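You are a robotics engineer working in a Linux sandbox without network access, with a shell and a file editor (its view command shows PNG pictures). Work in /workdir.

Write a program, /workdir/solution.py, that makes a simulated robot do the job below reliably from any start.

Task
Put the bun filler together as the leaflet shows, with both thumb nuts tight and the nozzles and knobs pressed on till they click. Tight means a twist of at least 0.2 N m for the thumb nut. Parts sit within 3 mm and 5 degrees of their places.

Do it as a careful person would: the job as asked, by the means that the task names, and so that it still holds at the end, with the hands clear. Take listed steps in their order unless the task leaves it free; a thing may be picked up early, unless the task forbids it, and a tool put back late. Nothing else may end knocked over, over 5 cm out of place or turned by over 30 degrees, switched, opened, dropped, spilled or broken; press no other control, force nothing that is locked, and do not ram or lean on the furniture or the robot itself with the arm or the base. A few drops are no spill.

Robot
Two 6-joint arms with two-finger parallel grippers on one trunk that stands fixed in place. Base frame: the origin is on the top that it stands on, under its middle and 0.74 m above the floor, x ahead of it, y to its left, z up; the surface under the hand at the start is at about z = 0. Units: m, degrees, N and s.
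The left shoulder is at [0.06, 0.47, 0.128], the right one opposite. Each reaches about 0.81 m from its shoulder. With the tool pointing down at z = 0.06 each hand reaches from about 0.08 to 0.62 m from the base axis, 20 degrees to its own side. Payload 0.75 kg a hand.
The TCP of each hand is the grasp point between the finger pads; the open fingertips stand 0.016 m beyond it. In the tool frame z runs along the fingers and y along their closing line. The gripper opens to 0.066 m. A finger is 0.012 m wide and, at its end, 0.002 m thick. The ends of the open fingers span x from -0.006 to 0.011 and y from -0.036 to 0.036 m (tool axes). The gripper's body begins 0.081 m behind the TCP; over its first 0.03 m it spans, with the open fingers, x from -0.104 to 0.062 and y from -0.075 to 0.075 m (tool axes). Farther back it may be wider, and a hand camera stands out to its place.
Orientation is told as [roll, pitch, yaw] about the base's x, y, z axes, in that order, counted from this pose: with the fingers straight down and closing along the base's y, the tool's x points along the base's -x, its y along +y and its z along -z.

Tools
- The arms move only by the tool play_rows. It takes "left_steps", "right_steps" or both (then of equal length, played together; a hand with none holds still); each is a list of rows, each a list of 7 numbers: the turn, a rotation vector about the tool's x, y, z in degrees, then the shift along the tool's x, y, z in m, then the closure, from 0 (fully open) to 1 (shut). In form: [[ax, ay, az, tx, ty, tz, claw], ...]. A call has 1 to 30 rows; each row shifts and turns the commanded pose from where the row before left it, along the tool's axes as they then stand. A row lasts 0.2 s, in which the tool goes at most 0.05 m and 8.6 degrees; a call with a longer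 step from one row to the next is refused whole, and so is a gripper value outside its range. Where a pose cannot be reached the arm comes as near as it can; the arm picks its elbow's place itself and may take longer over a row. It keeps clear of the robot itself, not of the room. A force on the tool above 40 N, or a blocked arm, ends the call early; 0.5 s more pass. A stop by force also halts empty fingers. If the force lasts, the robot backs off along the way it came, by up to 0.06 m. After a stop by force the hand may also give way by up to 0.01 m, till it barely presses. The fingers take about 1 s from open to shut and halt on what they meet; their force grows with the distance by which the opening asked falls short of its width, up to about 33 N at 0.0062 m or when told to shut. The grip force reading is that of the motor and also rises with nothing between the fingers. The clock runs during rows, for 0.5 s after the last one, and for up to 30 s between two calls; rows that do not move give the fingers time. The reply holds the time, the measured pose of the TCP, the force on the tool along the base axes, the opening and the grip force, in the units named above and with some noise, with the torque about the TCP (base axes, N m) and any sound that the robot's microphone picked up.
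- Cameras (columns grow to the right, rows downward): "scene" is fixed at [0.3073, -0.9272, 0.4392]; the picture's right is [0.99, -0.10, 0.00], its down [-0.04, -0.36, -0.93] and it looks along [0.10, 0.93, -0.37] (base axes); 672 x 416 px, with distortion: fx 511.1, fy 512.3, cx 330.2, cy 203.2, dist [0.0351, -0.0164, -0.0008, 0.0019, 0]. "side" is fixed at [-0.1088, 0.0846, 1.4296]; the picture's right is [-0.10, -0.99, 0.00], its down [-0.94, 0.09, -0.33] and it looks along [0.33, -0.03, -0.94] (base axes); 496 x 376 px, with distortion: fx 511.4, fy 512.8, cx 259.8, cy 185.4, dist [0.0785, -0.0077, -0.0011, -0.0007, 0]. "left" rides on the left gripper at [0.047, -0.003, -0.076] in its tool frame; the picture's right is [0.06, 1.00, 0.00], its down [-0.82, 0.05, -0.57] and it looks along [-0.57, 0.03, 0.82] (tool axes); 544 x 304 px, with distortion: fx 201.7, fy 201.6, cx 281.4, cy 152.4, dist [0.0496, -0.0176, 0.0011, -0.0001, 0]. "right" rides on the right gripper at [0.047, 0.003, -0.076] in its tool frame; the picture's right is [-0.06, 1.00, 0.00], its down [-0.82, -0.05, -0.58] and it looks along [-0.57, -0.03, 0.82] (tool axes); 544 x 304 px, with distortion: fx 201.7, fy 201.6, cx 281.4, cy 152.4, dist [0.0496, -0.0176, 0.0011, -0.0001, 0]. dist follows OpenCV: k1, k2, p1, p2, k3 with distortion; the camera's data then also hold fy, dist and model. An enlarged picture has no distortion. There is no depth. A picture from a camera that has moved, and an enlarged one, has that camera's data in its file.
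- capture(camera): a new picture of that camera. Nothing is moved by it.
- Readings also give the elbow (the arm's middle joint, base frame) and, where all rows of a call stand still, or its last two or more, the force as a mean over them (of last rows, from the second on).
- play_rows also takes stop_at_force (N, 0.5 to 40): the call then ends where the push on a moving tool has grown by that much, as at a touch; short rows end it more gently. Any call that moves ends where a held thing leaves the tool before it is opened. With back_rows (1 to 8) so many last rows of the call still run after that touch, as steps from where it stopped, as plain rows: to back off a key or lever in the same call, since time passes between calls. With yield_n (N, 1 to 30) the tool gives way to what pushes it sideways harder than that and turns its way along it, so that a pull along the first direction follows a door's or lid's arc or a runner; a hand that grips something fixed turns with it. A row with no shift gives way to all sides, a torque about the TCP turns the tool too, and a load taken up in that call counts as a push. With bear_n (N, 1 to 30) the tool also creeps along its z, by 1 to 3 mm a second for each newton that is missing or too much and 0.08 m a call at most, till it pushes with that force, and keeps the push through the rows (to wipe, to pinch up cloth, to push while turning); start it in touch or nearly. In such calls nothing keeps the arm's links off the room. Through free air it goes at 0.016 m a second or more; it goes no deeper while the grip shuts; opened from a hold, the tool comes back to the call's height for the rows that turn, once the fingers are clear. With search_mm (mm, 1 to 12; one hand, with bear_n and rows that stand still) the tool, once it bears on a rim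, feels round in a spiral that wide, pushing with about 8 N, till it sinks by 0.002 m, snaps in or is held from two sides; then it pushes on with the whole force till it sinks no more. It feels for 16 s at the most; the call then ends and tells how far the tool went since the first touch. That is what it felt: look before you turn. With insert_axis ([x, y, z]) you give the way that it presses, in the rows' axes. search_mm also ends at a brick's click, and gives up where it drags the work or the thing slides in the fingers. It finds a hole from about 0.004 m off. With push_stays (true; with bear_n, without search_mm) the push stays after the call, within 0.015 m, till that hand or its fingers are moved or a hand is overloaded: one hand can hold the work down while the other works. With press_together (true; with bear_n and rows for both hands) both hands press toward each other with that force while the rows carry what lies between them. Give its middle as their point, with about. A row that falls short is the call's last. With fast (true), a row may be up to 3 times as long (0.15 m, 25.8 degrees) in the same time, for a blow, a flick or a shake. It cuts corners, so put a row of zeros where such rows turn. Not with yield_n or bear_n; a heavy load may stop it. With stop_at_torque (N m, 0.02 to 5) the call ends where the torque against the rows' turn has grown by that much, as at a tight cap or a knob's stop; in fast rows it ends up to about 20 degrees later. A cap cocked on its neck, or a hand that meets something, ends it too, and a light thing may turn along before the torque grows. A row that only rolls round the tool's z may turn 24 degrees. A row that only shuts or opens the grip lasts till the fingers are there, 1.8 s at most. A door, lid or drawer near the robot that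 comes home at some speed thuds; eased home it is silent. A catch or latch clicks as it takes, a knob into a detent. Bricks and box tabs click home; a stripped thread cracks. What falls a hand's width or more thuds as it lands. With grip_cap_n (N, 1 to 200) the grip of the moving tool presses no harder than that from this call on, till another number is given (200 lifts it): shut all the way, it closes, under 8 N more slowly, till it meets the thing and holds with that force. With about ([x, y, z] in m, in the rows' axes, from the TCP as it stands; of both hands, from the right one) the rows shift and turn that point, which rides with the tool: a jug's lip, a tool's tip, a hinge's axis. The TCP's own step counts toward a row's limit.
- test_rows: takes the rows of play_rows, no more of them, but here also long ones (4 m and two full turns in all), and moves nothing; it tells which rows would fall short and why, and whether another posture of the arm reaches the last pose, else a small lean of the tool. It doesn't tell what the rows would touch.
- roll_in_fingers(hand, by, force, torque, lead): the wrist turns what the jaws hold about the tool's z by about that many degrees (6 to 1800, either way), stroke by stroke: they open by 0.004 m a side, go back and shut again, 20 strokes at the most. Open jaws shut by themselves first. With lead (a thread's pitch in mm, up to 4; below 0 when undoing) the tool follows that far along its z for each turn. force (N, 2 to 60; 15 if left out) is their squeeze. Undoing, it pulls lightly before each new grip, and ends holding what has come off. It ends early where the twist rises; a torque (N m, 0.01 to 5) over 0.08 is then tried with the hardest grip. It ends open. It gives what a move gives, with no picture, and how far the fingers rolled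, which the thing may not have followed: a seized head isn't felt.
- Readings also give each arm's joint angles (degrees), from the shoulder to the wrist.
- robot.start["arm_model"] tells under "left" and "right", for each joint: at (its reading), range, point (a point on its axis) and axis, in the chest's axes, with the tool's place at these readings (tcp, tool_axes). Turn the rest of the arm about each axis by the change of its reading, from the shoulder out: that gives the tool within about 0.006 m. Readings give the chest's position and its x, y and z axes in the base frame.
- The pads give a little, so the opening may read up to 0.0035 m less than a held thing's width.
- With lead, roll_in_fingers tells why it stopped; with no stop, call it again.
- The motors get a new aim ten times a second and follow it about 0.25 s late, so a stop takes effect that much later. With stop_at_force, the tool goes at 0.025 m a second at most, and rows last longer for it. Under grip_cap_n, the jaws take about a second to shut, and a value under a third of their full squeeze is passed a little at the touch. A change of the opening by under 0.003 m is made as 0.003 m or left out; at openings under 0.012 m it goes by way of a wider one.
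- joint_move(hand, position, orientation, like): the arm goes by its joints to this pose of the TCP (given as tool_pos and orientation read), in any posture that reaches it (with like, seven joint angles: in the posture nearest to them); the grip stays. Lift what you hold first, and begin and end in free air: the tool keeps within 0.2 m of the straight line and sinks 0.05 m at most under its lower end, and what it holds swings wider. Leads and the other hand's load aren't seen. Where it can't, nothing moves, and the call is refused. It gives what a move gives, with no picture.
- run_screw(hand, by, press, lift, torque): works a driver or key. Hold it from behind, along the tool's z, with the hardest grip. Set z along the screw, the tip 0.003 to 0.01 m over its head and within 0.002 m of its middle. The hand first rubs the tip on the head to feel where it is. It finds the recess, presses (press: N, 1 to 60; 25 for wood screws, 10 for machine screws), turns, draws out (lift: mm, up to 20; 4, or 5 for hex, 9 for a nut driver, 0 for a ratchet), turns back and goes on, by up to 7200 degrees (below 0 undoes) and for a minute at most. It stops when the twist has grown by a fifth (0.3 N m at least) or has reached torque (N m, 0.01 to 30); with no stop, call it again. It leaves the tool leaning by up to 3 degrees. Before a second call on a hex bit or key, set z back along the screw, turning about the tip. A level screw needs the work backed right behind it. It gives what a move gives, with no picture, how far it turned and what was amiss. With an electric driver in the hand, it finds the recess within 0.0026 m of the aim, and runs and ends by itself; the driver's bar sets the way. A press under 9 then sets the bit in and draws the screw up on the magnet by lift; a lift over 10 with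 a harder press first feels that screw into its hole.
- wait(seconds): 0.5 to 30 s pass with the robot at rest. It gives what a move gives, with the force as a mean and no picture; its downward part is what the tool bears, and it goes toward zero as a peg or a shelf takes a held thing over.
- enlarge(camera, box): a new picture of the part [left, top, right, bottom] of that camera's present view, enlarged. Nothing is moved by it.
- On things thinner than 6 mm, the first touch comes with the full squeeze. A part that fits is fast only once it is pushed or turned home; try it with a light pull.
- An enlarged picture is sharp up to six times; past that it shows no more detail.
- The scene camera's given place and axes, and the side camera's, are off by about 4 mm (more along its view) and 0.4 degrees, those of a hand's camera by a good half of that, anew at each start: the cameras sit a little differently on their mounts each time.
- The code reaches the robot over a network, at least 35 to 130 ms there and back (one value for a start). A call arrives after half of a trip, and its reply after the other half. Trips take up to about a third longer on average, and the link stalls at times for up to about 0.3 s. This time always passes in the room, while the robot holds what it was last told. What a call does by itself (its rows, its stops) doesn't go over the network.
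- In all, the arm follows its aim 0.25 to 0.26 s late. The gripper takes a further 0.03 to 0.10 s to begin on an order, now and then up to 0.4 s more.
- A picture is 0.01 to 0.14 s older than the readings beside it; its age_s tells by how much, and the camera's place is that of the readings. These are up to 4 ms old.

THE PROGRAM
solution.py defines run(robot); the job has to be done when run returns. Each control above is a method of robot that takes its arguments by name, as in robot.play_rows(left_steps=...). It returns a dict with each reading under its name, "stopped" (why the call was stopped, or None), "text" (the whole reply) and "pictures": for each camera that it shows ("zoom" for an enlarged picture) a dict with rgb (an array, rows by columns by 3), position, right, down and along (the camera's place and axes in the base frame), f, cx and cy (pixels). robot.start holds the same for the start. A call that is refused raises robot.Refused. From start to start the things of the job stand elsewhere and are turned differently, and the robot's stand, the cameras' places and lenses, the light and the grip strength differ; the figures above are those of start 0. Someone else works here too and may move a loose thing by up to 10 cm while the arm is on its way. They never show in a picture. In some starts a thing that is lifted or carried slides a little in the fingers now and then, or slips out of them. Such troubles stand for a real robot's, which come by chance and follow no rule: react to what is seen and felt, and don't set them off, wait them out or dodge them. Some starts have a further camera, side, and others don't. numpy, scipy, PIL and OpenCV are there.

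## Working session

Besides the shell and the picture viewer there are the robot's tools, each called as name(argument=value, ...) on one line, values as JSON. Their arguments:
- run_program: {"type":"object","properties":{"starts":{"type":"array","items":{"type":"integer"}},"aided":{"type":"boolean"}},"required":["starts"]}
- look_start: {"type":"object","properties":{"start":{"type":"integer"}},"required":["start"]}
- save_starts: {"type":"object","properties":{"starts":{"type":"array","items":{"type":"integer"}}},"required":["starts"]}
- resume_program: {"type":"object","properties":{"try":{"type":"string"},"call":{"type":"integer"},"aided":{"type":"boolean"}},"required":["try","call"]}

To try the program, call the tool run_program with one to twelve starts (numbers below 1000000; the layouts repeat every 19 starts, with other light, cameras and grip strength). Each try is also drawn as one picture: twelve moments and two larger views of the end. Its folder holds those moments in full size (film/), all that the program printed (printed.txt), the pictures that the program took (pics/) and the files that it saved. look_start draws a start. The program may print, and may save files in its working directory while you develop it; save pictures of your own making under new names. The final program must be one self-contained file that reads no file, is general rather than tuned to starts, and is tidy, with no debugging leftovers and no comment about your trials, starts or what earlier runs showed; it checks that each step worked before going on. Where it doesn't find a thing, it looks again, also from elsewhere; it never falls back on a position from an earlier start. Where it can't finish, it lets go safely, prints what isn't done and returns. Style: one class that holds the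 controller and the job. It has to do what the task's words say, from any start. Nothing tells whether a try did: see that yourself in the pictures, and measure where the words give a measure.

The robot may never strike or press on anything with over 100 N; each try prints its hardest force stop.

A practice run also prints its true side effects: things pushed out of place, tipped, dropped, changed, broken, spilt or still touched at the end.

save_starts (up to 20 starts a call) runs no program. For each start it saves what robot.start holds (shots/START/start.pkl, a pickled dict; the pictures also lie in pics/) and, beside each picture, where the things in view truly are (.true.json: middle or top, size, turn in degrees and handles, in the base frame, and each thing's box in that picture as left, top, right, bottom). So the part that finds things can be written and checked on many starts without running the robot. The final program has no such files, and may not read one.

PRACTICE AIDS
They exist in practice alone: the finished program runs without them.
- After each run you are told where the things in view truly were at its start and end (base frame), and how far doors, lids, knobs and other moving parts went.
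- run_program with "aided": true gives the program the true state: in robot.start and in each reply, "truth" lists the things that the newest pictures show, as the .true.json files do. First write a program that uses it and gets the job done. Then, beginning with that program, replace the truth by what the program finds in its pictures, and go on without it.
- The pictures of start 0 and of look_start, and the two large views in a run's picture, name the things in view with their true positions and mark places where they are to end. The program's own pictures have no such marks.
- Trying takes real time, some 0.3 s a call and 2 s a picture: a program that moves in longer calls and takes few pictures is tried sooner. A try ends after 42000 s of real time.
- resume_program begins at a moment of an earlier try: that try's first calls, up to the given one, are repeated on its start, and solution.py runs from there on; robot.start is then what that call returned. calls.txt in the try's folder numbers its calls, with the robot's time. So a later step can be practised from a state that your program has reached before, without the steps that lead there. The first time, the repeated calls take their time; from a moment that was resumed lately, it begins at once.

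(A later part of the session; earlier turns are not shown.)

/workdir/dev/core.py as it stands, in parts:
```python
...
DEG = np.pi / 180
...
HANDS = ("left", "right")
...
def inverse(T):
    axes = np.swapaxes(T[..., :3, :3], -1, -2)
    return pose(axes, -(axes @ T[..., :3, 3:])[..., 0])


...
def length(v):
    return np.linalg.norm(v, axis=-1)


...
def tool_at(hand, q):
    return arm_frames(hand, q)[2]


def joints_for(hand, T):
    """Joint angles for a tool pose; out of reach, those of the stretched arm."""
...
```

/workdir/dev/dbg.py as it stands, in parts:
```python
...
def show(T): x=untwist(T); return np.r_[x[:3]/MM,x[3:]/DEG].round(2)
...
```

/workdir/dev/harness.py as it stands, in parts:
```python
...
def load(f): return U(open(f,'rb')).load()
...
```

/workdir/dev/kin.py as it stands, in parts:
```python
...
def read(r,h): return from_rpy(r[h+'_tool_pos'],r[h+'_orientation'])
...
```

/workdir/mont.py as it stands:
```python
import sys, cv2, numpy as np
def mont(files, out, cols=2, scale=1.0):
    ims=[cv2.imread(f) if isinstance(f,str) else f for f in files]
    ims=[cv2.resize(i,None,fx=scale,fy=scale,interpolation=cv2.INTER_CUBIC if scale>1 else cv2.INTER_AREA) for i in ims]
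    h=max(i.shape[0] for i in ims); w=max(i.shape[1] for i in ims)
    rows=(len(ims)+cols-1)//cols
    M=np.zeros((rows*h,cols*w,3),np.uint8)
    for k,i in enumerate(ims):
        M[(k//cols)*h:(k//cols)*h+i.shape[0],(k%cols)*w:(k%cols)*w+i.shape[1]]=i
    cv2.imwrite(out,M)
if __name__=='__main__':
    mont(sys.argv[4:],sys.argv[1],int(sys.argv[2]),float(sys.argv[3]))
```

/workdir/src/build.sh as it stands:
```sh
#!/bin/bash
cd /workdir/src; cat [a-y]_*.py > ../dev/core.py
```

```bash
cd /workdir; cat src/c_vision.py src/d_motion.py
```

```text
# ---------------------------------------------------------------- seeing
#
# A view is a camera's pose, its tiles (enlarged pictures) and the bodies, as (shapes, pose),
# that may stand in its way.

def tile_of(picture):
    rgb = cv2.GaussianBlur(picture["rgb"].astype(np.float32), (0, 0), 0.7)
    gain = 1 / (32 * (cv2.blur(rgb.mean(2), (25, 25))[..., None] + 30))
    gx, gy = (cv2.Scharr(rgb, cv2.CV_32F, *order) * gain for order in ((1, 0), (0, 1)))
    return Record(rgb=rgb, gx=gx, gy=gy, f=float(picture["f"]), size=np.array(rgb.shape[1::-1]),
                  centre=np.array([picture["cx"], picture["cy"]]) - 0.5,
                  noise=1.5 * float(np.median(np.abs(gx[::3, ::3]))), maps={})


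def camera_pose(picture):
    u, _, v = np.linalg.svd(np.c_[picture["right"], picture["down"], picture["along"]])
    return pose(u @ v, picture["position"])


def pixels(tile, points):
    """Where points, given in the camera's frame, fall in the tile, and whether they do."""
    uv = points[..., :2] / np.maximum(points[..., 2:], 1e-3) * tile.f + tile.centre
    return uv, ((uv > 2) & (uv < tile.size - 3)).all(-1) & (points[..., Z] > 0.02)


def in_sight(eye, points, bodies):
    free = np.ones(len(points), bool)
    for shapes, T in bodies:
        back = inverse(T)
        local_eye, local = moved(back, eye[None])[0], moved(back, points)
        for shape in shapes:
            free[free] = ~shape.hides(local_eye, local[free])
    return free


def outline(view, shapes, T, bodies=()):
    """Points, tangents and weights, in the body's frame, of the edges that the view shows."""
    eye = (inverse(T) @ view.pose)[:3, 3]
    points, tangents, normals, weights = map(np.concatenate, zip(*(shape.edges(eye) for shape in shapes)))
    keep = weights > 0
    lifted = points[keep] + 0.15 * MM * normals[keep] + 0.3 * MM * unit(eye - points[keep])
    keep[keep] = in_sight(view.pose[:3, 3], moved(T, lifted), [*view.bodies, (shapes, T), *bodies])
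    return points[keep], tangents[keep], weights[keep]


def edge_map(tile, slack):
    """For eight directions, how well an edge of that direction shows within slack pixels."""
    if slack not in tile.maps:
        xx, yy, xy = (cv2.GaussianBlur(a.sum(2), (0, 0), 0.8)
                      for a in (tile.gx * tile.gx, tile.gy * tile.gy, tile.gx * tile.gy))
        c, s = xx - yy, 2 * xy
        power = np.hypot(c, s) + 1e-12
        strength = power / (power + 6 * np.median(power[::3, ::3]))
        disc = cv2.getStructuringElement(cv2.MORPH_ELLIPSE, (2 * slack + 1,) * 2)
        layers = []
        for angle in np.arange(8, dtype=np.float32) * np.float32(np.pi / 4):
            agreeing = strength * np.maximum((c * np.cos(angle) + s * np.sin(angle)) / power, 0) ** 2
            layers.append(cv2.GaussianBlur(cv2.dilate(agreeing, disc), (0, 0), 0.5 + slack / 2))
        tile.maps[slack] = np.array(layers) - 0.6 * np.roll(layers, 4, 0)
    return tile.maps[slack]


def match(view, tile, slack, poses, edges, most=120):
    """How well an outline agrees with the picture at each of many poses."""
    points, tangents, weights = (a[::len(a) // most + 1].astype(np.float32) for a in edges)
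    relative = (inverse(view.pose) @ poses).astype(np.float32)
    points, tangents = moved(relative, points), tangents @ np.swapaxes(relative[:, :3, :3], 1, 2)
    uv, inside = pixels(tile, points)
    along = tangents[..., :2] * points[..., 2:] - points[..., :2] * tangents[..., 2:]
    layer = np.round(np.arctan2(along[..., X], -along[..., Y]) * 8 / np.pi).astype(int) % 8
    uv = np.where(inside[..., None], uv + 0.5, 0).astype(int)
    scores = np.where(inside, edge_map(tile, slack)[layer, uv[..., Y], uv[..., X]], 0.1)
    return scores @ weights / (weights.sum() + 1e-9)


def probe(view, tile, T, edges, reach):
    """The picture's edges that cross each outline point's normal within reach pixels."""
    points, tangents, weights = edges
    relative = inverse(view.pose) @ T
    seen = moved(relative, points)
    uv, keep = pixels(tile, seen)
    along = pixels(tile, moved(relative, points + 1e-4 * tangents))[0] - uv
    keep &= length(along) * seen[:, Z] > 0.2e-4 * tile.f
    if not keep.any():
        return None
    uv, along = uv[keep], unit(along[keep])
    across = np.c_[-along[:, Y], along[:, X]]
    steps = np.arange(-reach - 1, reach + 2)
    rakes = [((uv + side * along)[:, None] + steps[:, None] * across[:, None]).astype(np.float32)
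             for side in (-1.3, 0, 1.3)]
    gx, gy = (sum(cv2.remap(g, rake, None, cv2.INTER_LINEAR) for rake in rakes) / 5.2 for g in (tile.gx, tile.gy))
    slope, skew = (length(gx * d[:, X, None, None] + gy * d[:, Y, None, None]) for d in (across, along))
    left, middle, right = slope[:, :-2], slope[:, 1:-1], slope[:, 2:]
    power = np.maximum(middle - 1.3 * skew[:, 1:-1] - 0.8 * tile.noise, 0) ** 2
    trust = ((middle > left) & (middle >= right)) * power / (power + (2 * tile.noise + 0.002) ** 2)
    trust *= 0.7 + 0.3 * middle / (middle.max(1, keepdims=True) + 1e-9)
    offset = steps[1:-1] + (0.5 * (right - left) / np.maximum(2 * middle - left - right, 1e-9)).clip(-1, 1)
    best = np.argsort(-trust, 1)[:, :4]
    return Record(view=view, tile=tile, points=points[keep], weights=weights[keep], across=across,
                  found=(uv * across).sum(1)[:, None] + np.take_along_axis(offset, best, 1),
                  trust=np.take_along_axis(trust, best, 1))


def fit(view, shapes, guess, spread, bodies=(), start=None, reaches=(8, 4, 3)):
    """Fits a body, expected at guess with covariance spread, to the view's edges.

    Returns its pose, the information that the picture gave, the share of its outline that was
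    found (quality) and how much outline there was to look for (extent).
    """
    T, prior = guess if start is None else start, np.linalg.inv(spread)
    for reach in reaches:
        edges = outline(view, shapes, T, bodies)
        probes = [p for tile in view.tiles for p in [probe(view, tile, T, edges, reach)] if p]
        if not probes:
            return Record(pose=guess, information=np.zeros((6, 6)), quality=0, extent=0, probes=[])
        for blur in np.geomspace(reach / 2, max(reach / 5, 0.7), 6):
            relative = inverse(view.pose) @ T
            information, pull = np.zeros((6, 6)), np.zeros(6)
            for p in probes:
                seen = moved(relative, p.points)
                miss = p.found - (pixels(p.tile, seen)[0] * p.across).sum(1)[:, None]
                share = p.trust * np.exp(-0.5 * (miss / blur) ** 2)
                p.hit, total = share.max(1), share.sum(1)
                weight = p.weights * total / (total + 0.25) / (2 * blur) ** 2
                depth = np.maximum(seen[:, 2:], 0.02)
                rate = np.c_[p.across, -(p.across * seen[:, :2] / depth).sum(1)] * p.tile.f / depth
                rate = rate @ relative[:3, :3]
                rate = np.c_[rate, np.cross(p.points, rate)]
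                information += rate.T @ (rate * weight[:, None])
                pull += rate.T @ (weight * (share * miss).sum(1) / (total + 1e-12))
            T = T @ twist(np.linalg.solve(information + prior, pull - prior @ untwist(inverse(guess) @ T)))
    extent = sum(p.weights.sum() for p in probes)
    return Record(pose=T, information=information, extent=extent, probes=probes,
                  quality=sum(p.weights @ p.hit for p in probes) / (extent + 4))


def seek(view, shapes, guess, spread, bodies=(), slacks=(5, 2)):
    """Like fit, for a body that may be many pixels from where it is expected."""
    random, root = np.random.default_rng(0), np.linalg.cholesky(spread)
    tile, starts = view.tiles[0], [guess]
    for number, slack in enumerate(slacks):
        kept = []
        for start in starts:
            edges = outline(view, shapes, start, bodies)
            trials = start @ twist(random.normal(size=(1500 // len(starts), 6)) @ root.T * 0.3 ** number)
            kept += list(trials[np.argsort(-match(view, tile, slack, trials, edges))[:4 // len(starts)]])
        starts = kept
    fits = [fit(view, shapes, guess, spread, bodies, start) for start in starts]
    return max(fits, key=lambda found: found.quality)


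def sweep(view, shapes, stance, corners, step, turns, slack, count):
    """The likeliest poses of a big body that stands on the table somewhere between two corners."""
    x, y = (a.ravel() for a in np.meshgrid(*(np.arange(low, high, step) for low, high in zip(*corners))))
    poses, scores = [], []
    for turn in turns:
        standing = spin(Z, turn) @ stance
        edges = outline(Record(pose=view.pose, bodies=[]), shapes, shift(x.mean(), y.mean(), 0) @ standing)
        trials = shift(x, y, 0) @ standing
        score = match(view, view.tiles[0], slack, trials, edges, 70)
        poses.append(trials[score.argmax()])
        scores.append(score.max())
    return [poses[i] for i in np.argsort(scores)[::-1][:count]]


# ---------------------------------------------------------------- the controller and the job

class BunFillerAssembler:

    def __init__(self, robot):
        self.robot = robot
        self.reply = robot.start
        self.sounds = []
        self.arms = {hand: Record(command=self.read_pose(hand), claw=0.0, held=None, hold=None,
                                  direction=np.zeros(6), bias=np.zeros(6), offset=np.zeros(6),
                                  mount=inverse(self.read_pose(hand)) @ camera_pose(robot.start["pictures"][hand]))
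                     for hand in HANDS}
        self.base = self.leaflet = None
        self.things = []
        self.clutter = np.zeros((0, 3))

    # ------------------------------------------------------------ readings

    def read_pose(self, hand):
        axes = Rotation.from_euler("xyz", self.reply[hand + "_orientation"], degrees=True).as_matrix()
        return pose(axes, self.reply[hand + "_tool_pos"]) @ DOWN

    def joints(self, hand):
        return joints_for(hand, self.read_pose(hand)) + self.arms[hand].offset

    def tool(self, hand):
        return tool_at(hand, self.joints(hand))

    def opening(self, hand):
        return self.reply[hand + "_gripper_width"]

    # ------------------------------------------------------------ moving

    def play(self, hand, commands, rest=1, **options):
        """Sends the tool through these commanded poses.  True if nothing stopped it."""
        arm, rows = self.arms[hand], []
        for target in commands:
            step = untwist(inverse(arm.command) @ target)
            pieces = int(max(length(step[:3]) / 0.048, length(step[3:]) / (8.4 * DEG))) + 1
            for piece in np.diff(np.linspace(0, 1, pieces + 1)):
                rows.append([*(piece * step[3:] / DEG), *(piece * step[:3]), arm.claw])
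                step[:3] = step[:3] @ twist(piece * step)[:3, :3]
            arm.command = target
        rows = np.array(rows + [[0] * 6 + [arm.claw]] * rest, float).tolist()
        for first in range(0, len(rows), 30):
            self.reply = self.robot.play_rows(**{hand + "_steps": rows[first:first + 30]}, **options)
            if self.reply["stopped"]:
                arm.command, arm.direction, arm.bias = self.read_pose(hand), np.zeros(6), np.zeros(6)
                return False
        return True

    def drive(self, hand, path, speed=1.0, **options):
        """Follows a path of true joint angles, leading each joint by what its friction holds back."""
        arm = self.arms[hand]
        path = np.vstack([self.joints(hand), path])
        tools = tool_at(hand, path)
        steps = untwist(inverse(tools[:-1]) @ tools[1:])
        cost = np.maximum(length(steps[:, :3]) / 0.04, length(steps[:, 3:]) / (7.5 * DEG)) / speed
        clock = np.r_[0, np.cumsum(cost + 1e-9)]
        count = int(clock[-1] + 1.2 * min(np.sqrt(clock[-1]), 2) + 0.8) or 1
        pace = np.minimum(np.minimum(np.arange(count) + 1, (count - np.arange(count)) * 0.6), 2)
        times = np.cumsum(pace) / pace.sum() * clock[-1]
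        before, commands = path[0], []
        for q in np.transpose([np.interp(times, clock, joint) for joint in path.T]):
            arm.direction = np.clip(arm.direction + (q - before) / (0.1 * DEG), -1, 1)
            commands.append(q - arm.offset - joint_lag(hand, q, arm.direction) - arm.bias * (clock[-1] < 3))
            before = q
        if not self.play(hand, tool_at(hand, commands), **options):
            return False
        lag = joint_lag(hand, path[-1], arm.direction)
        arm.bias = np.clip(self.joints(hand) - arm.offset - commands[-1] - lag, -0.6 * DEG, 0.6 * DEG)
        return True

    @staticmethod
    def line(hand, start, end):
        """Joint angles along the straight way between two tool poses."""
        step = untwist(inverse(start) @ end)
        count = int(max(length(step[:3]) / 0.008, length(step[3:]) / (4 * DEG))) + 1
        return joints_for(hand, start @ twist(np.outer(np.arange(1, count + 1) / count, step)))

    def glide(self, hand, target, speed=0.4, **options):
        return self.drive(hand, self.line(hand, self.tool(hand), target), speed, **options)

    def settle(self, hand, target, point, within=0.5 * MM, tries=6):
        """Trims the tool until point, given in its frame, is where the target pose wants it."""
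        arm, at = self.arms[hand], pose(place=point)
        for _ in range(tries):
            q = self.joints(hand)
            now = tool_at(hand, q) @ at
            miss = untwist(inverse(now) @ target @ at)
            if length(miss[:3]) < within and length(miss[3:]) < 0.9 * DEG:
                return True
            rates = untwist(inverse(now) @ tool_at(hand, q + 1e-4 * np.eye(6)) @ at).T / 1e-4
            weight = 1 / np.repeat([0.2 * MM, 0.5 * DEG], 3)
            rates, miss, stiff = rates * weight[:, None], miss * weight, np.zeros(6)
            friction = (joint_lag(hand, q, -1) - joint_lag(hand, q, 1)) / DEG
            for _ in range(3):
                change = np.linalg.solve(rates.T @ rates + np.diag(stiff + 1e3), rates.T @ miss)
                stiff = np.where(change * arm.direction < 0, (2 * friction / DEG) ** 2, stiff)
            if not self.drive(hand, [q + change], 0.3):
                return False
        return False

    def set_opening(self, hand, opening, rest=1):
        self.arms[hand].claw = float(np.clip(1 - opening / FULL_OPENING, 0, 1))
        return self.play(hand, [], rest)

    # ------------------------------------------------------------ keeping clear

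    def bodies(self, without=()):
        """Everything known to stand on the table, as (shapes, pose)."""
        found = [(thing.kind.shapes, thing.pose) for thing in self.things
                 if thing.state != "held" and not any(thing is other for other in without)]
        found += [(STANDS, np.eye(4))]
        found += [(BASE, self.base)] if self.base is not None else []
        return found + ([(LEAFLET_ROOM, self.leaflet)] if self.leaflet is not None else [])

    def clearance(self, hand, q, points, without=(), far=0.04):
        """For each posture, the least gap between the room and the forearm or the tool's points."""
        elbow, wrist, tool = arm_frames(hand, q)
        share = np.linspace(0, 0.6, 5)[:, None]
        forearm = wrist[:, None, :3, 3] * (1 - share) + elbow[:, None, :3, 3] * share
        cloud = np.concatenate([moved(tool, points), forearm], 1)
        girth = np.r_[np.zeros(len(points)), np.full(len(share), 0.04)]
        leeway = np.r_[np.where(points[:, Z] > -0.04, far, 0), np.zeros(len(share))]
        gap = np.minimum(cloud[..., Z] + leeway, far + girth)
        for shapes, T in self.bodies(without):
            for shape in shapes:
                corners = moved(T, shape.box)
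                near = ((cloud > corners.min(0) - 2 * far) & (cloud < corners.max(0) + 2 * far)).all(-1)
                if near.any():
                    gap[near] = np.minimum(gap[near], shape.distance(moved(inverse(T), cloud[near])))
        if len(self.clutter):
            near = cloud[..., Z] < CLUTTER_HEIGHT + far
            aside = cKDTree(self.clutter[:, :2]).query(cloud[near][:, :2], distance_upper_bound=far)[0]
            gap[near] = np.minimum(gap[near], np.maximum(aside, cloud[near][:, Z] - CLUTTER_HEIGHT))
        return (gap - girth).min(1)

    def carried_points(self, hand):
        arm = self.arms[hand]
        points = hand_points(self.opening(hand))
        return np.vstack([points, moved(arm.hold, arm.held.kind.skin[::3])]) if arm.held else points

    def raised(self, hand, T, height):
        """Postures that take the tool straight up to height, drawn in where the arm is too short."""
        up = shift(0, 0, np.linspace(0, max(height - T[Z, 3], 0), 8)[1:]) @ T
        wrist = up[:, :3, 3] - up[:, :3, Z] * HAND_LENGTH - SHOULDER[hand]
        reach = max(length(T[:3, 3] - T[:3, Z] * HAND_LENGTH - SHOULDER[hand]), 0.58)
        excess = length(wrist[:, :2]) - np.sqrt(np.maximum(reach ** 2 - wrist[:, Z] ** 2, 0))
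        up[:, :2, 3] -= unit(wrist[:, :2]) * np.maximum(excess, 0)[:, None]
        return np.clip(joints_for(hand, up), JOINT_LOW - 4 * DEG, JOINT_HIGH + 4 * DEG)

    def travel(self, hand, goal, without=()):
        """Takes the tool to a pose by the shortest of several ways that is clear."""
        other = HANDS[hand == "left"]
        if length(self.tool(other)[:2, 3] - self.home(other)[:2, 3]) > 0.05:
            self.move_clear(other, self.home(other))
        return self.move_clear(hand, goal, without)

    def move_clear(self, hand, goal, without=()):
        start, points = self.tool(hand), self.carried_points(hand)
        first, last = self.joints(hand), joints_for(hand, goal)
        ways = [[first, last]]
        for via in ([], [joints_for(hand, self.home(hand))]):
            for height in (0.14, 0.2, 0.26, 0.32)[2 * len(via):]:
                ways.append([first, *self.raised(hand, start, height), *via,
                             *self.raised(hand, goal, height)[::-1], last])
        best = None
        for way in map(np.array, ways):
            run = np.r_[0, np.cumsum((np.abs(np.diff(way, axis=0)) * (0.6, 0.6, 0.4, 0.2, 0.2, 0.1)).max(1) + 1e-9)]
            at = np.linspace(0, run[-1], int(run[-1] / 0.012) + 2)
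            path = np.transpose([np.interp(at, run, joint) for joint in way.T])
            gap = self.clearance(hand, path, points, without)
            low = moved(tool_at(hand, path), points)[..., Z].min(1)
            short = 0
            for have, want in ((gap, 0.025), (low, 0.04)):
                need = np.minimum(0.6 * have[0] + 0.12 * at, 0.6 * have[-1] + 0.12 * at[::-1]).clip(max=want)
                short = max(short, (need - have)[1:].max())
            if best is None or short < best[0] - MM:
                best = short, path
            if short <= 0:
                break
        return self.drive(hand, best[1][1:], 0.8 if self.arms[hand].held else 1.0)

    @staticmethod
    def home(hand):
        side = np.sign(SHOULDER[hand][Y])
        return shift(0.29, 0.38 * side, 0.27) @ spin(Z, -20 * DEG * side) @ DOWN
```

```bash
cd /workdir; cat src/e_looking.py dev/dbg.py
```

```text
    # ------------------------------------------------------------ looking

    def enlarge(self, camera, box):
        return self.robot.enlarge(camera=camera, box=[int(round(edge)) for edge in box])["pictures"]["zoom"]

    def look(self, camera, focus=None, wide=True):
        """A view with a tile of the whole picture and one that just holds the focus points."""
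        lens = self.robot.start["pictures"][camera]
        size = np.array(lens["rgb"].shape[1::-1])
        boxes = [(0, 0, *size)] if wide else []
        if focus is not None:
            seen = moved(inverse(self.camera(camera)), focus)
            uv = seen[:, :2] / np.maximum(seen[:, 2:], 0.02) * lens["f"] + (lens["cx"], lens["cy"])
            half = np.clip((uv.max(0) - uv.min(0)) / 2 + 14, (60, 40), size / 2)
            middle = np.clip((uv.max(0) + uv.min(0)) / 2, half, size - half)
            boxes.append((*(middle - half), *(middle + half)))
        tiles = [tile_of(self.enlarge(camera, box)) for box in boxes]
        fingers = [([FINGER], self.tool(hand) @ T) for hand in HANDS for T in finger_poses(self.opening(hand))]
        return Record(camera=camera, pose=self.camera(camera), tiles=tiles, bodies=fingers)

    def camera(self, camera):
        if camera in HANDS:
            return self.tool(camera) @ self.arms[camera].mount
        return camera_pose(self.robot.start["pictures"][camera])

    def viewpoints(self, hand, point, distance, tilts=(-20, 0, 15, 30), margin=0.035):
        """Clear postures from which the hand's camera sees the point, just past the fingertips."""
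        tilt, turn = (a.ravel() * DEG for a in np.meshgrid(tilts, np.arange(0, 360, 15)))
        sight = self.arms[hand].mount[:3, 3] + distance * np.array([-0.27, 0, 0.96])
        q = joints_for(hand, shift(*point) @ spin(Z, turn) @ spin(Y, -tilt) @ DOWN @ shift(*-sight))
        q = q[joint_room(q) > 4 * DEG]
        q = q[self.clearance(hand, q, hand_points(FULL_OPENING)) > margin]
        return q[tool_at(hand, q)[:, Z, 3] > 0.06]

    # ------------------------------------------------------------ calibrating

    def measure_mount(self, hand):
        """Places the hand's camera by where it sees the open fingertips."""
        arm, tool = self.arms[hand], self.tool(hand)
        view = self.look(hand, moved(tool, OPEN_FINGERTIPS[0].edges(None)[0]))
        view.bodies = []
        found = seek(view, OPEN_FINGERTIPS, tool, doubt(4, 0.2))
        if found.quality > 0.7:
            arm.mount = inverse(found.pose) @ view.pose
        return found.quality > 0.7

    def find_standing(self, views, shapes, stance, corners, turns):
        """The place on the table that most of the views agree on for a big body, or None."""
        votes = []
        for view in views:
            fits = []
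            for T in sweep(view, shapes, stance, corners, 0.01, turns, 4, 4):
                eye = doubt(5, 3 if view.camera in HANDS else 0.4, inverse(T) @ view.pose)
                fits.append(seek(view, shapes, T, eye + doubt((8, 8, 0.1), (0.05, 0.05, 3), inverse(stance))))
            found = max(fits, key=lambda f: f.quality * np.sqrt(f.extent))
            votes.append((found.quality * np.sqrt(found.extent), found.pose @ inverse(stance), found.quality))

        def support(T):
            gaps = [untwist(inverse(T) @ other) for _, other, _ in votes]
            return sum(vote[0] for vote, gap in zip(votes, gaps) if length(gap[:2]) < 0.05 and abs(gap[5]) < 0.2)

        _, T, quality = max(votes, key=lambda vote: support(vote[1]))
        return shift(*T[:2, 3], 0) @ spin(Z, heading(T)) if quality > 0.25 else None

    def calibrate(self):
        """Finds each arm's joint offsets and camera mount, and the base, from views of the base."""
        spread = np.r_[np.tile(np.r_[np.array([1, 0.7, 0.7, 2.5, 2, 2.5]) * DEG, [0.5 * MM] * 3, [0.3 * DEG] * 3], 2),
                       12 * MM, 12 * MM, 3 * DEG]
        state, covariance, sightings = np.zeros(27), np.diag(spread ** 2), []
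        base, mounts = self.base, {hand: self.arms[hand].mount for hand in HANDS}

        def unpack(x, hand):
            own = x[..., 12 * HANDS.index(hand):][..., :12]
            return (own[..., :6], GRIP @ twist(own[..., 6:]) @ inverse(GRIP) @ mounts[hand],
                    base @ shift(x[..., 24], x[..., 25], 0) @ spin(Z, x[..., 26]))

        def misfit(hand, q, seen):
            offset, mount, where = unpack(np.vstack([state, state + 1e-6 * np.eye(27)]), hand)
            miss = untwist(inverse(tool_at(hand, q + offset) @ mount @ seen) @ where)
            return miss[0], (miss[1:] - miss[0]).T / 1e-6

        for hand in HANDS:
            visited = []
            for number in range(12):
                q = self.calibration_posture(hand, number, visited)
                if q is None:
                    continue
                visited.append(q)
                self.travel(hand, tool_at(hand, q))
                view = self.look(hand, moved(self.base, BASE_FEATURES))
                q = joints_for(hand, self.read_pose(hand))
                rates = misfit(hand, q, inverse(view.pose) @ self.base)[1]
                expected = rates @ covariance @ rates.T + doubt(2, 0.5)
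                found = seek(view, BASE, self.base, expected, [b for b in self.bodies() if b[0] is not BASE])
                if found.quality < 0.25 or found.extent < 300:
                    continue
                seen = inverse(view.pose) @ found.pose
                noise = 2 * np.linalg.inv(found.information + np.eye(6)) + doubt(0.4, 0.1, inverse(seen))
                sightings.append((hand, q, seen, np.linalg.inv(noise)))
                for _ in range(5):
                    information, pull = np.diag(spread ** -2), -state / spread ** 2
                    for *sighting, weight in sightings:
                        miss, rates = misfit(*sighting)
                        weight = weight / (1 + (miss @ weight @ miss / 15 if len(sightings) > 2 else 0))
                        information, pull = information + rates.T @ weight @ rates, pull - rates.T @ weight @ miss
                    covariance = np.linalg.inv(information)
                    state = state + covariance @ pull
                for name, arm in self.arms.items():
                    arm.offset, arm.mount, self.base = unpack(state, name)
                if sum(sighting[0] == hand for sighting in sightings) >= 9:
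                    break
        self.sightings = sightings

    def calibration_posture(self, hand, number, visited):
        """A posture that sees the base and is as unlike those visited as can be."""
        aims = moved(self.base, np.array([(0.06, 0, 0.04), (0, 0, 0.05)]))
        distances = ((0.32, 0.28), (0.26, 0.3), (0.17, 0.21, 0.25))[min(number // 2, 2)]
        q = np.vstack([self.viewpoints(hand, aim, distance) for aim in aims for distance in distances])
        if not len(q):
            return None
        weight = np.array([3, 2, 1.5, 1.5, 1.5, 0.6])
        travel = length((q - self.joints(hand)) * weight)
        novelty = np.min([length((q - other) * weight) for other in visited], 0) if visited else 0
        return q[np.argmax(novelty - 0.3 * travel)]

    def get_bearings(self):
        fixed = [camera for camera in ("scene", "side") if camera in self.robot.start["pictures"]]
        for hand in HANDS:
            self.set_opening(hand, FULL_OPENING)
            self.measure_mount(hand)
        views = [self.look(hand) for hand in HANDS]
        for hand in HANDS:
            self.move_clear(hand, self.home(hand))
        middle = np.array([(x, y, z) for x in (0.2, 0.75) for y in (-0.35, 0.4) for z in (0, 0.2)])
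        views = [self.look(camera, middle, wide=False) for camera in fixed] + views
        self.base = self.find_standing(views, BASE, np.eye(4), ((0.26, -0.22), (0.54, 0.26)),
                                       np.arange(0, 360, 6) * DEG)
        self.leaflet = self.find_standing(views, LEAFLET_BOARD, LEAFLET_LEAN, ((0.42, -0.3), (0.7, 0.3)),
                                          np.arange(-30, 31, 3) * DEG)
        self.calibrate()
from core import *
import sys; sys.path.insert(0,'/workdir')
from mont import mont
np.set_printoptions(precision=2,suppress=True,linewidth=200)
def show(T): x=untwist(T); return np.r_[x[:3]/MM,x[3:]/DEG].round(2)
def overlay(found,k=-1,scale=1,crop=None,gamma=0.7):
    p=found.probes[k]; im=np.ascontiguousarray((255*(p.tile.rgb[:,:,::-1].clip(0,255)/255)**gamma).astype(np.uint8))
    uv=pixels(p.tile,moved(inverse(p.view.pose)@found.pose,p.points))[0]
    if crop: lo,hi=uv.min(0)-10,uv.max(0)+10; scale=min(crop/(hi-lo).max(),5)
    im=cv2.resize(im,None,fx=scale,fy=scale,interpolation=cv2.INTER_CUBIC); uv=(uv+.5)*scale-.5
    for a,h in zip(uv,p.hit): cv2.circle(im,tuple((a*16).round().astype(int)),11,(0,255,0) if h>.4 else (0,0,255),-1,cv2.LINE_AA,4)
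    if crop: lo=np.maximum(lo*scale,0).astype(int); im=im[lo[1]:lo[1]+crop,lo[0]:lo[0]+crop]
    return im
def reading(r,h): return pose(Rotation.from_euler('xyz',r[h+'_orientation'],degrees=True).as_matrix(),r[h+'_tool_pos'])@DOWN
```

View /workdir/start0/pics/000_side.png

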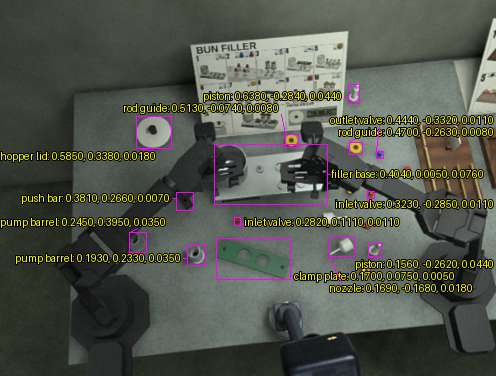

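View /workdir/start0/pics/000_scene.png

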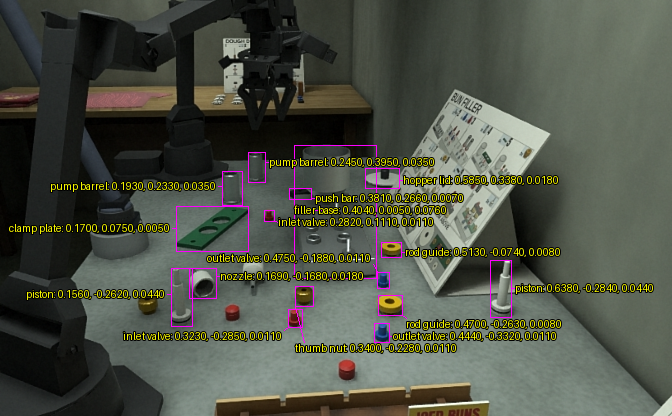

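```bash
cd /workdir; ls runs/010_start0; ls v | head -80; cat mont.py; tail -c 1500 runs/010_start0/texts.txt; cat shots/0/pics/*side*.true.json | head -c 1500
```

```text
calls.txt
ck_cal.pkl
dbg
film
film.png
log.txt
pics
printed.txt
solution.py
texts.txt
views.pkl
a.png
b.png
c.png
import sys, cv2, numpy as np
def mont(files, out, cols=2, scale=1.0):
    ims=[cv2.imread(f) if isinstance(f,str) else f for f in files]
    ims=[cv2.resize(i,None,fx=scale,fy=scale,interpolation=cv2.INTER_CUBIC if scale>1 else cv2.INTER_AREA) for i in ims]
    h=max(i.shape[0] for i in ims); w=max(i.shape[1] for i in ims)
    rows=(len(ims)+cols-1)//cols
    M=np.zeros((rows*h,cols*w,3),np.uint8)
    for k,i in enumerate(ims):
        M[(k//cols)*h:(k//cols)*h+i.shape[0],(k%cols)*w:(k%cols)*w+i.shape[1]]=i
    cv2.imwrite(out,M)
if __name__=='__main__':
    mont(sys.argv[4:],sys.argv[1],int(sys.argv[2]),float(sys.argv[3]))
22.0]
left_force: [1.3, -0.6, -0.5]
left_torque: [-0.01, -0.04, -0.02]
left_gripper_width: 0.066
left_gripper_force: 0.1
left_joint angles: [20.5, -22.1, 0.0, 103.2, -1.6, 98.3, -1.8]
left_elbow: [0.0061, 0.49, 0.4278]
right_tool_pos: [0.4011, -0.0762, 0.2101]
right_orientation: [-2.3, 1.6, 76.9]
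right_force: [-11.4, -12.9, -6.6]
right_torque: [0.16, -0.18, 0.01]
right_gripper_width: 0.066
right_gripper_force: 0.1
right_joint angles: [50.1, 38.9, 0.0, 34.6, -2.9, 106.9, -27.7]
right_elbow: [0.21, -0.2901, 0.3239]
right joints allow a turn about the tool's z of: [200.0, -140.0]
chest position: [0.0001, -0.0, 0.1281]
chest axes: [[1.0, 0.0, 0.0], [0.0, 1.0, 0.0], [0.0, 0.0, 1.0]]
--- 111 wait {'seconds': 0.5}
time_s: 135.9
left_tool_pos: [0.2874, 0.3908, 0.2754]
left_orientation: [1.6, -0.7, -22.0]
left_force: [0.8, -0.6, -0.7]
left_mean force: [0.94, -0.32, -0.04]
left_torque: [0.01, -0.02, -0.02]
left_gripper_width: 0.066
left_gripper_force: 0.1
left_joint angles: [20.5, -22.1, 0.0, 103.2, -1.6, 98.3, -1.8]
left_elbow: [0.0061, 0.49, 0.4278]
right_tool_pos: [0.4012, -0.0761, 0.2102]
right_orientation: [-2.2, 1.5, 76.9]
right_force: [-10.0, -11.3, -6.4]
right_mean force: [-10.7, -12.51, -6.5]
right_torque: [0.08, -0.19, 0.02]
right_gripper_width: 0.066
right_gripper_force: 0.1
right_joint angles: [50.1, 38.9, 0.0, 34.5, -2.8, 107.0, -27.7]
right_elbow: [0.211, -0.29, 0.3242]
chest position: [0.0001, -0.0, 0.1281]
chest axes: [[1.0, 0.0, 0.0], [0.0, 1.0, 0.0], [0.0, 0.0, 1.0]]
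{"time_s": 0.0, "things": [{"name": "filler base", "centre": [0.404, 0.005, 0.076], "size": [0.33, 0.125, 0.151], "yaw": -90.0, "tilt": 0, "foot_top_z": [0.0, 0.151], "box": [214, 144, 327, 204]}, {"name": "inlet valve", "centre": [0.282, 0.111, 0.011], "size": [0.02, 0.02, 0.022], "yaw": -2.0, "tilt": 0, "foot_top_z": [0.0, 0.022], "box": [234, 217, 240, 225]}, {"name": "outlet valve", "centre": [0.475, -0.188, 0.011], "size": [0.02, 0.02, 0.022], "yaw": 172.0, "tilt": 0, "foot_top_z": [0.0, 0.022]}, {"name": "pump barrel", "centre": [0.193, 0.233, 0.035], "size": [0.046, 0.046, 0.07], "yaw": -137.0, "tilt": 0, "foot_top_z": [0.0, 0.07], "box": [187, 245, 205, 265]}, {"name": "piston", "centre": [0.638, -0.284, 0.044], "size": [0.028, 0.028, 0.088], "yaw": 81.0, "tilt": 0, "foot_top_z": [0.0, 0.088], "box": [348, 84, 359, 103]}, {"name": "rod guide", "centre": [0.47, -0.263, 0.008], "size": [0.037, 0.037, 0.016], "yaw": 119.0, "tilt": 0, "foot_top_z": [0.0, 0.016], "box": [349, 142, 362, 154]}, {"name": "inlet valve", "centre": [0.323, -0.285, 0.011], "size": [0.02, 0.02, 0.022], "yaw": 68.0, "tilt": 0, "foot_top_z": [0.0, 0.022], "box": [367, 191, 374, 198]}, {"name": "outlet valve", "centre": [0.444, -0.332, 0.011], "size": [0.02, 0.02, 0.022], "yaw": -169.0, "tilt": 0, "foot_top_z": [0.0, 0.022], "box": [376, 151, 383, 158]}, {"name": "pump barrel", "centre": [0.245, 0.395, 0.035], "size": [0.046, 0.046, 0.07], "yaw": -36.0, "tilt": 0, "foot_top_z": [0.0, 0.07], "box": [1
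```

```bash
cd /workdir/dev; bash ../src/build.sh; cat > t20.py <<'E'
from harness import *
import re
views=load('../runs/010_start0/views.pkl')
txt=open('../runs/010_start0/texts.txt').read().split('--- ')[1:]
R=[]
for b in txt:
    d={}
    for l in b.split('\n')[1:]:
        if ': ' in l:
            k,v=l.split(': ',1)
            try: d[k]=eval(v)
            except: pass
    d['head']=b.split('\n')[0]; R.append(d)
for h in HANDS:
    for w in views:
        if w.camera!=h: continue
        # reading that matches
        c=[d for d in R if h+'_tool_pos' in d and length(np.array(d[h+'_tool_pos'])-w.read[:3,3])<1e-6]
        if not c: continue
        d=c[0]; q=np.delete(np.array(d[h+'_joint angles']),2)*DEG
        w.qr=np.array(d[h+'_joint angles']); 
        qq=joints_for(h,w.read)
        print(h,w.qr,(qq/DEG).round(2),show(inverse(w.read)@w.given)[:3])
E
python t20.py; sed -n 1,40p kin.py
```

```text
left [50.6 10.2  0.  76.2  0.  94.4 50.5] [-50.6   10.14  76.22   0.01  94.28 -50.49] [ 46.92  -4.22 -75.51]
left [50.6 10.1  0.  76.2  0.  94.3 50.5] [-50.6   10.14  76.24   0.01  94.26 -50.49] [ 46.92  -4.12 -75.51]
left [ 38.4  -1.2   0.   94.9  19.9  61.7 -42.4] [-38.43  -1.16  94.93 -19.92  61.68  42.29] [ 45.3   -2.55 -74.96]
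left [ 80.9  42.1   0.   30.2 -32.6 100.2  71.4] [-80.96  42.2   30.01  32.68 100.34 -71.48] [ 46.62  -4.32 -75.2 ]
left [  62.    31.9    0.    44.6  -16.7   89.  -137. ] [-62.01  31.9   44.5   16.66  89.08 136.87] [ 47.58  -1.78 -75.48]
left [ 29.5  40.6   0.   33.7  29.3 103.7 -85.6] [-29.5   40.66  33.63 -29.26 103.75  85.47] [ 46.13  -1.82 -75.12]
left [ 45.2  36.6   0.   38.1  15.2  94.3 120.3] [ -45.25   36.7    37.88  -15.22   94.48 -120.38] [ 48.01  -3.56 -74.9 ]
left [ 68.9  19.5   0.   78.  -23.7  59.6  44.1] [-68.85  19.45  78.03  23.7   59.56 -44.07] [ 46.26  -3.9  -74.88]
left [58.9 44.2  0.  41.  -5.8 80.  11.6] [-58.92  44.09  41.09   5.83  79.87 -11.68] [ 45.87  -3.71 -74.98]
left [ 45.7  27.1   0.   55.4   8.4  86.3 -46.8] [-45.7   27.13  55.38  -8.39  86.24  46.72] [ 46.04  -2.51 -75.13]
left [ 50.3  41.5   0.   34.1   7.5  93.3 -40.7] [-50.3   41.5   34.05  -7.51  93.26  40.63] [ 45.94  -2.43 -75.09]
right [ 60.9  21.2   0.   53.6  -0.1 105.8  60.9] [ 60.96  21.18  53.6   -0.21 105.79  60.91] [ 46.93   3.31 -75.66]
right [ 60.9  21.2   0.   53.6  -0.1 105.8  60.9] [ 60.96  21.18  53.6   -0.21 105.79  60.91] [ 46.93   3.31 -75.76]
right [ 31.1  -6.9   0.  103.7  23.7  61.7 -51.2] [ 31.02  -6.93 103.75  23.77  61.69 -51.29] [ 46.32   2.96 -75.49]
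right [ 77.1  47.1   0.   25.9 -33.6 105.3  79.2] [ 77.08  46.91  26.25 -33.62 105.03  79.32] [ 47.47   4.11 -75.72]
right [  60.2   31.9    0.    38.1  -12.4   92.7 -154.4] [  60.16   31.91   38.04  -12.44   92.86 -154.34] [ 47.26   2.1  -75.87]
right [ 69.    7.2   0.   94.8 -30.6  62.2  61. ] [ 68.97   7.22  94.85 -30.65  62.11  61.04] [ 46.86   3.5  -75.93]
right [40.6 32.9  0.  55.7 16.8 88.5 97.2] [40.55 32.94 55.65 16.78 88.57 97.25] [ 47.49   3.   -75.59]
right [ 29.6  32.8   0.   58.5  27.1  91.2 -93.7] [ 29.57  32.87  58.39  27.1   91.25 -93.62] [ 46.67   2.77 -75.22]
right [ 49.6  23.5   0.   77.5   0.3  64.5 -14.5] [ 49.63  23.46  77.54   0.32  64.51 -14.55] [ 46.48   3.05 -75.61]
right [  55.7   20.2    0.    84.4  -13.2   57.6 -152.9] [  55.69   20.24   84.31  -13.18   57.69 -152.85] [ 47.12   2.32 -75.84]
right [ 50.1  38.9   0.   34.6  -2.9 106.9 -27.7] [ 50.16  38.89  34.56  -2.9  106.92 -27.6 ] [ 46.46   3.09 -75.42]
import numpy as np
from scipy.spatial.transform import Rotation as Rot
DOWN=np.diag([-1.,1,-1])
def rotv(v): return Rot.from_rotvec(v).as_matrix()
def logR(R): return Rot.from_matrix(R).as_rotvec()
def Rz(a): c,s=np.cos(a),np.sin(a); return np.array([[c,-s,0],[s,c,0],[0,0,1.]])
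def Ry(a): c,s=np.cos(a),np.sin(a); return np.array([[c,0,s],[0,1,0],[-s,0,c]])
def Rx(a): c,s=np.cos(a),np.sin(a); return np.array([[1,0,0],[0,c,-s],[0,s,c]])
def pose(R=np.eye(3),p=(0,0,0)):
    T=np.eye(4); T[:3,:3]=R; T[:3,3]=p; return T
def inv(T): return pose(T[:3,:3].T,-T[:3,:3].T@T[:3,3])
def from_rpy(p,o): return pose(Rot.from_euler('xyz',o,degrees=True).as_matrix()@DOWN,p)
def to_rpy(T): return Rot.from_matrix(T[:3,:3]@DOWN).as_euler('xyz',degrees=True)
UP=0.30585; BEND=np.radians(11.227); FORE=0.3; HAND=0.1997
def shoulder(h): return np.array([0.06,0.47 if h=='left' else -0.47,0.1281])
def fk(h,q):
    # q: azimuth, shoulder, elbow, forearm roll, wrist, hand roll (radians, same sense for both arms)
    R=Rz(q[0]); p=shoulder(h)+R@Ry(q[1]+BEND)[:,2]*UP
    R=R@Ry(q[1]+q[2]); p=p+R[:,2]*FORE
    R=R@Rz(q[3])@Ry(q[4])@Rz(q[5])
    return pose(R,p+R[:,2]*HAND)
def ik(h,T):
    w=T[:3,3]-T[:3,2]*HAND-shoulder(h)
    a=np.arctan2(w[1],w[0]); r=np.hypot(w[0],w[1]); d=np.linalg.norm(w)
    e=np.arccos(np.clip((d*d-UP*UP-FORE*FORE)/(2*UP*FORE),-1,1))
    s=np.arctan2(r,w[2])-np.arctan2(FORE*np.sin(e),UP+FORE*np.cos(e))
    M=(Rz(a)@Ry(s+e)).T@T[:3,:3]
    return np.array([a,s-BEND,e+BEND,np.arctan2(M[1,2],M[0,2]),np.arccos(np.clip(M[2,2],-1,1)),np.arctan2(M[2,1],-M[2,0])])
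def row(A,B,claw):
    D=inv(A)@B
    return [*np.degrees(logR(D[:3,:3])).tolist(),*D[:3,3].tolist(),claw]
def read(r,h): return from_rpy(r[h+'_tool_pos'],r[h+'_orientation'])
def jac(h,q):
    T=fk(h,q); J=np.zeros((6,6))
    for j in range(6):
        d=np.zeros(6); d[j]=1e-5; U=fk(h,q+d)
        J[:3,j]=(U[:3,3]-T[:3,3])/1e-5; J[3:,j]=logR(U[:3,:3]@T[:3,:3].T)/1e-5
    return J
```

```bash
cd /workdir/dev; cat >> t20.py <<'E'
print()
for h in HANDS:
    A=[];B=[]
    for w in views:
        if w.camera!=h or not hasattr(w,'qr'): continue
        q=np.delete(w.qr,2)*DEG*(np.array([-1,1,1,-1,1,-1]) if h=='left' else 1)
        T=tool_at(h,q)
        A.append(np.r_[(w.read[:3,3]-T[:3,3])/MM,show(inverse(T)@w.read)[3:]]); B.append(show(inverse(T)@w.given))
    A=np.array(A);B=np.array(B)
    print(h); print(np.c_[A,B-B.mean(0)]); print(A.std(0),B.std(0))
E
python t20.py | tail -28
```

```text
right [ 50.1  38.9   0.   34.6  -2.9 106.9 -27.7] [ 50.16  38.89  34.56  -2.9  106.92 -27.6 ] [ 46.46   3.09 -75.42]

left
[[ 0.21 -0.15  0.33  0.12 -0.11  0.    0.33 -1.04 -0.55 -0.01 -0.1   0.  ]
 [ 0.1  -0.02 -0.48 -0.04  0.02  0.    0.26 -1.02  0.17 -0.04  0.1   0.06]
 [-0.16 -0.21 -0.52  0.05  0.04 -0.11 -1.15  0.4   0.75  0.06  0.04 -0.01]
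 [-0.39 -0.08  0.11 -0.05 -0.05 -0.09  0.41 -1.37 -0.24 -0.07  0.03  0.06]
 [-0.22 -0.05  0.49 -0.05 -0.02 -0.15  1.07  1.31 -0.79 -0.01 -0.05 -0.06]
 [ 0.1   0.08 -0.22  0.04  0.04 -0.13 -0.25  1.34  0.2   0.09  0.03 -0.1 ]
 [-0.43 -0.31  0.21 -0.08 -0.01  0.    1.97 -0.18  0.26 -0.05 -0.03 -0.02]
 [ 0.32  0.23  0.3   0.02 -0.04 -0.01 -0.5  -0.33  0.21 -0.03  0.07  0.06]
 [-0.02 -0.24  0.71  0.01 -0.16 -0.06 -0.81 -0.71 -0.29 -0.03 -0.04  0.01]
 [ 0.24 -0.19 -0.12 -0.04 -0.02 -0.08 -0.61  0.79  0.28  0.06  0.01 -0.01]
 [ 0.16 -0.2   0.28 -0.05 -0.07 -0.07 -0.74  0.8  -0.03  0.01 -0.02  0.01]]
[0.24 0.15 0.37 0.06 0.06 0.05] [0.88 0.93 0.41 0.05 0.06 0.05]
right
[[-0.13  0.03  0.17  0.03 -0.11 -0.03  0.28  0.18 -0.06 -0.03  0.07 -0.06]
 [-0.13  0.03  0.17  0.03 -0.11 -0.03  0.28  0.18 -0.16 -0.04  0.06 -0.07]
 [ 0.1  -0.32  0.02  0.   -0.05  0.01 -0.32 -0.37  0.06 -0.04  0.01 -0.01]
 [ 0.41  0.02  0.13 -0.11 -0.07  0.05  0.21  0.94  0.11  0.02 -0.    0.19]
 [ 0.2  -0.63  0.17 -0.09 -0.08  0.11  0.32 -0.45 -0.31  0.08 -0.04  0.02]
 [ 0.32 -0.02 -0.3   0.01 -0.04  0.01 -0.1   0.24  0.2  -0.05  0.04  0.04]
 [ 0.34 -0.4  -0.14  0.04 -0.03  0.1   0.06  0.02  0.1   0.11  0.03 -0.01]
 [ 0.36 -0.06 -0.01  0.    0.    0.08 -0.04 -0.59  0.34 -0.02 -0.08  0.04]
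 [-0.38  0.06  0.11 -0.03  0.   -0.07 -0.37  0.14 -0.08 -0.03  0.06 -0.09]
 [ 0.09  0.07  0.07 -0.01 -0.04  0.07  0.37 -0.81 -0.15  0.11 -0.1   0.  ]
 [-0.46  0.38  0.28  0.01 -0.03  0.04 -0.69  0.48 -0.02 -0.14 -0.   -0.05]]
[0.29 0.26 0.16 0.05 0.04 0.06] [0.33 0.49 0.17 0.07 0.05 0.07]
```

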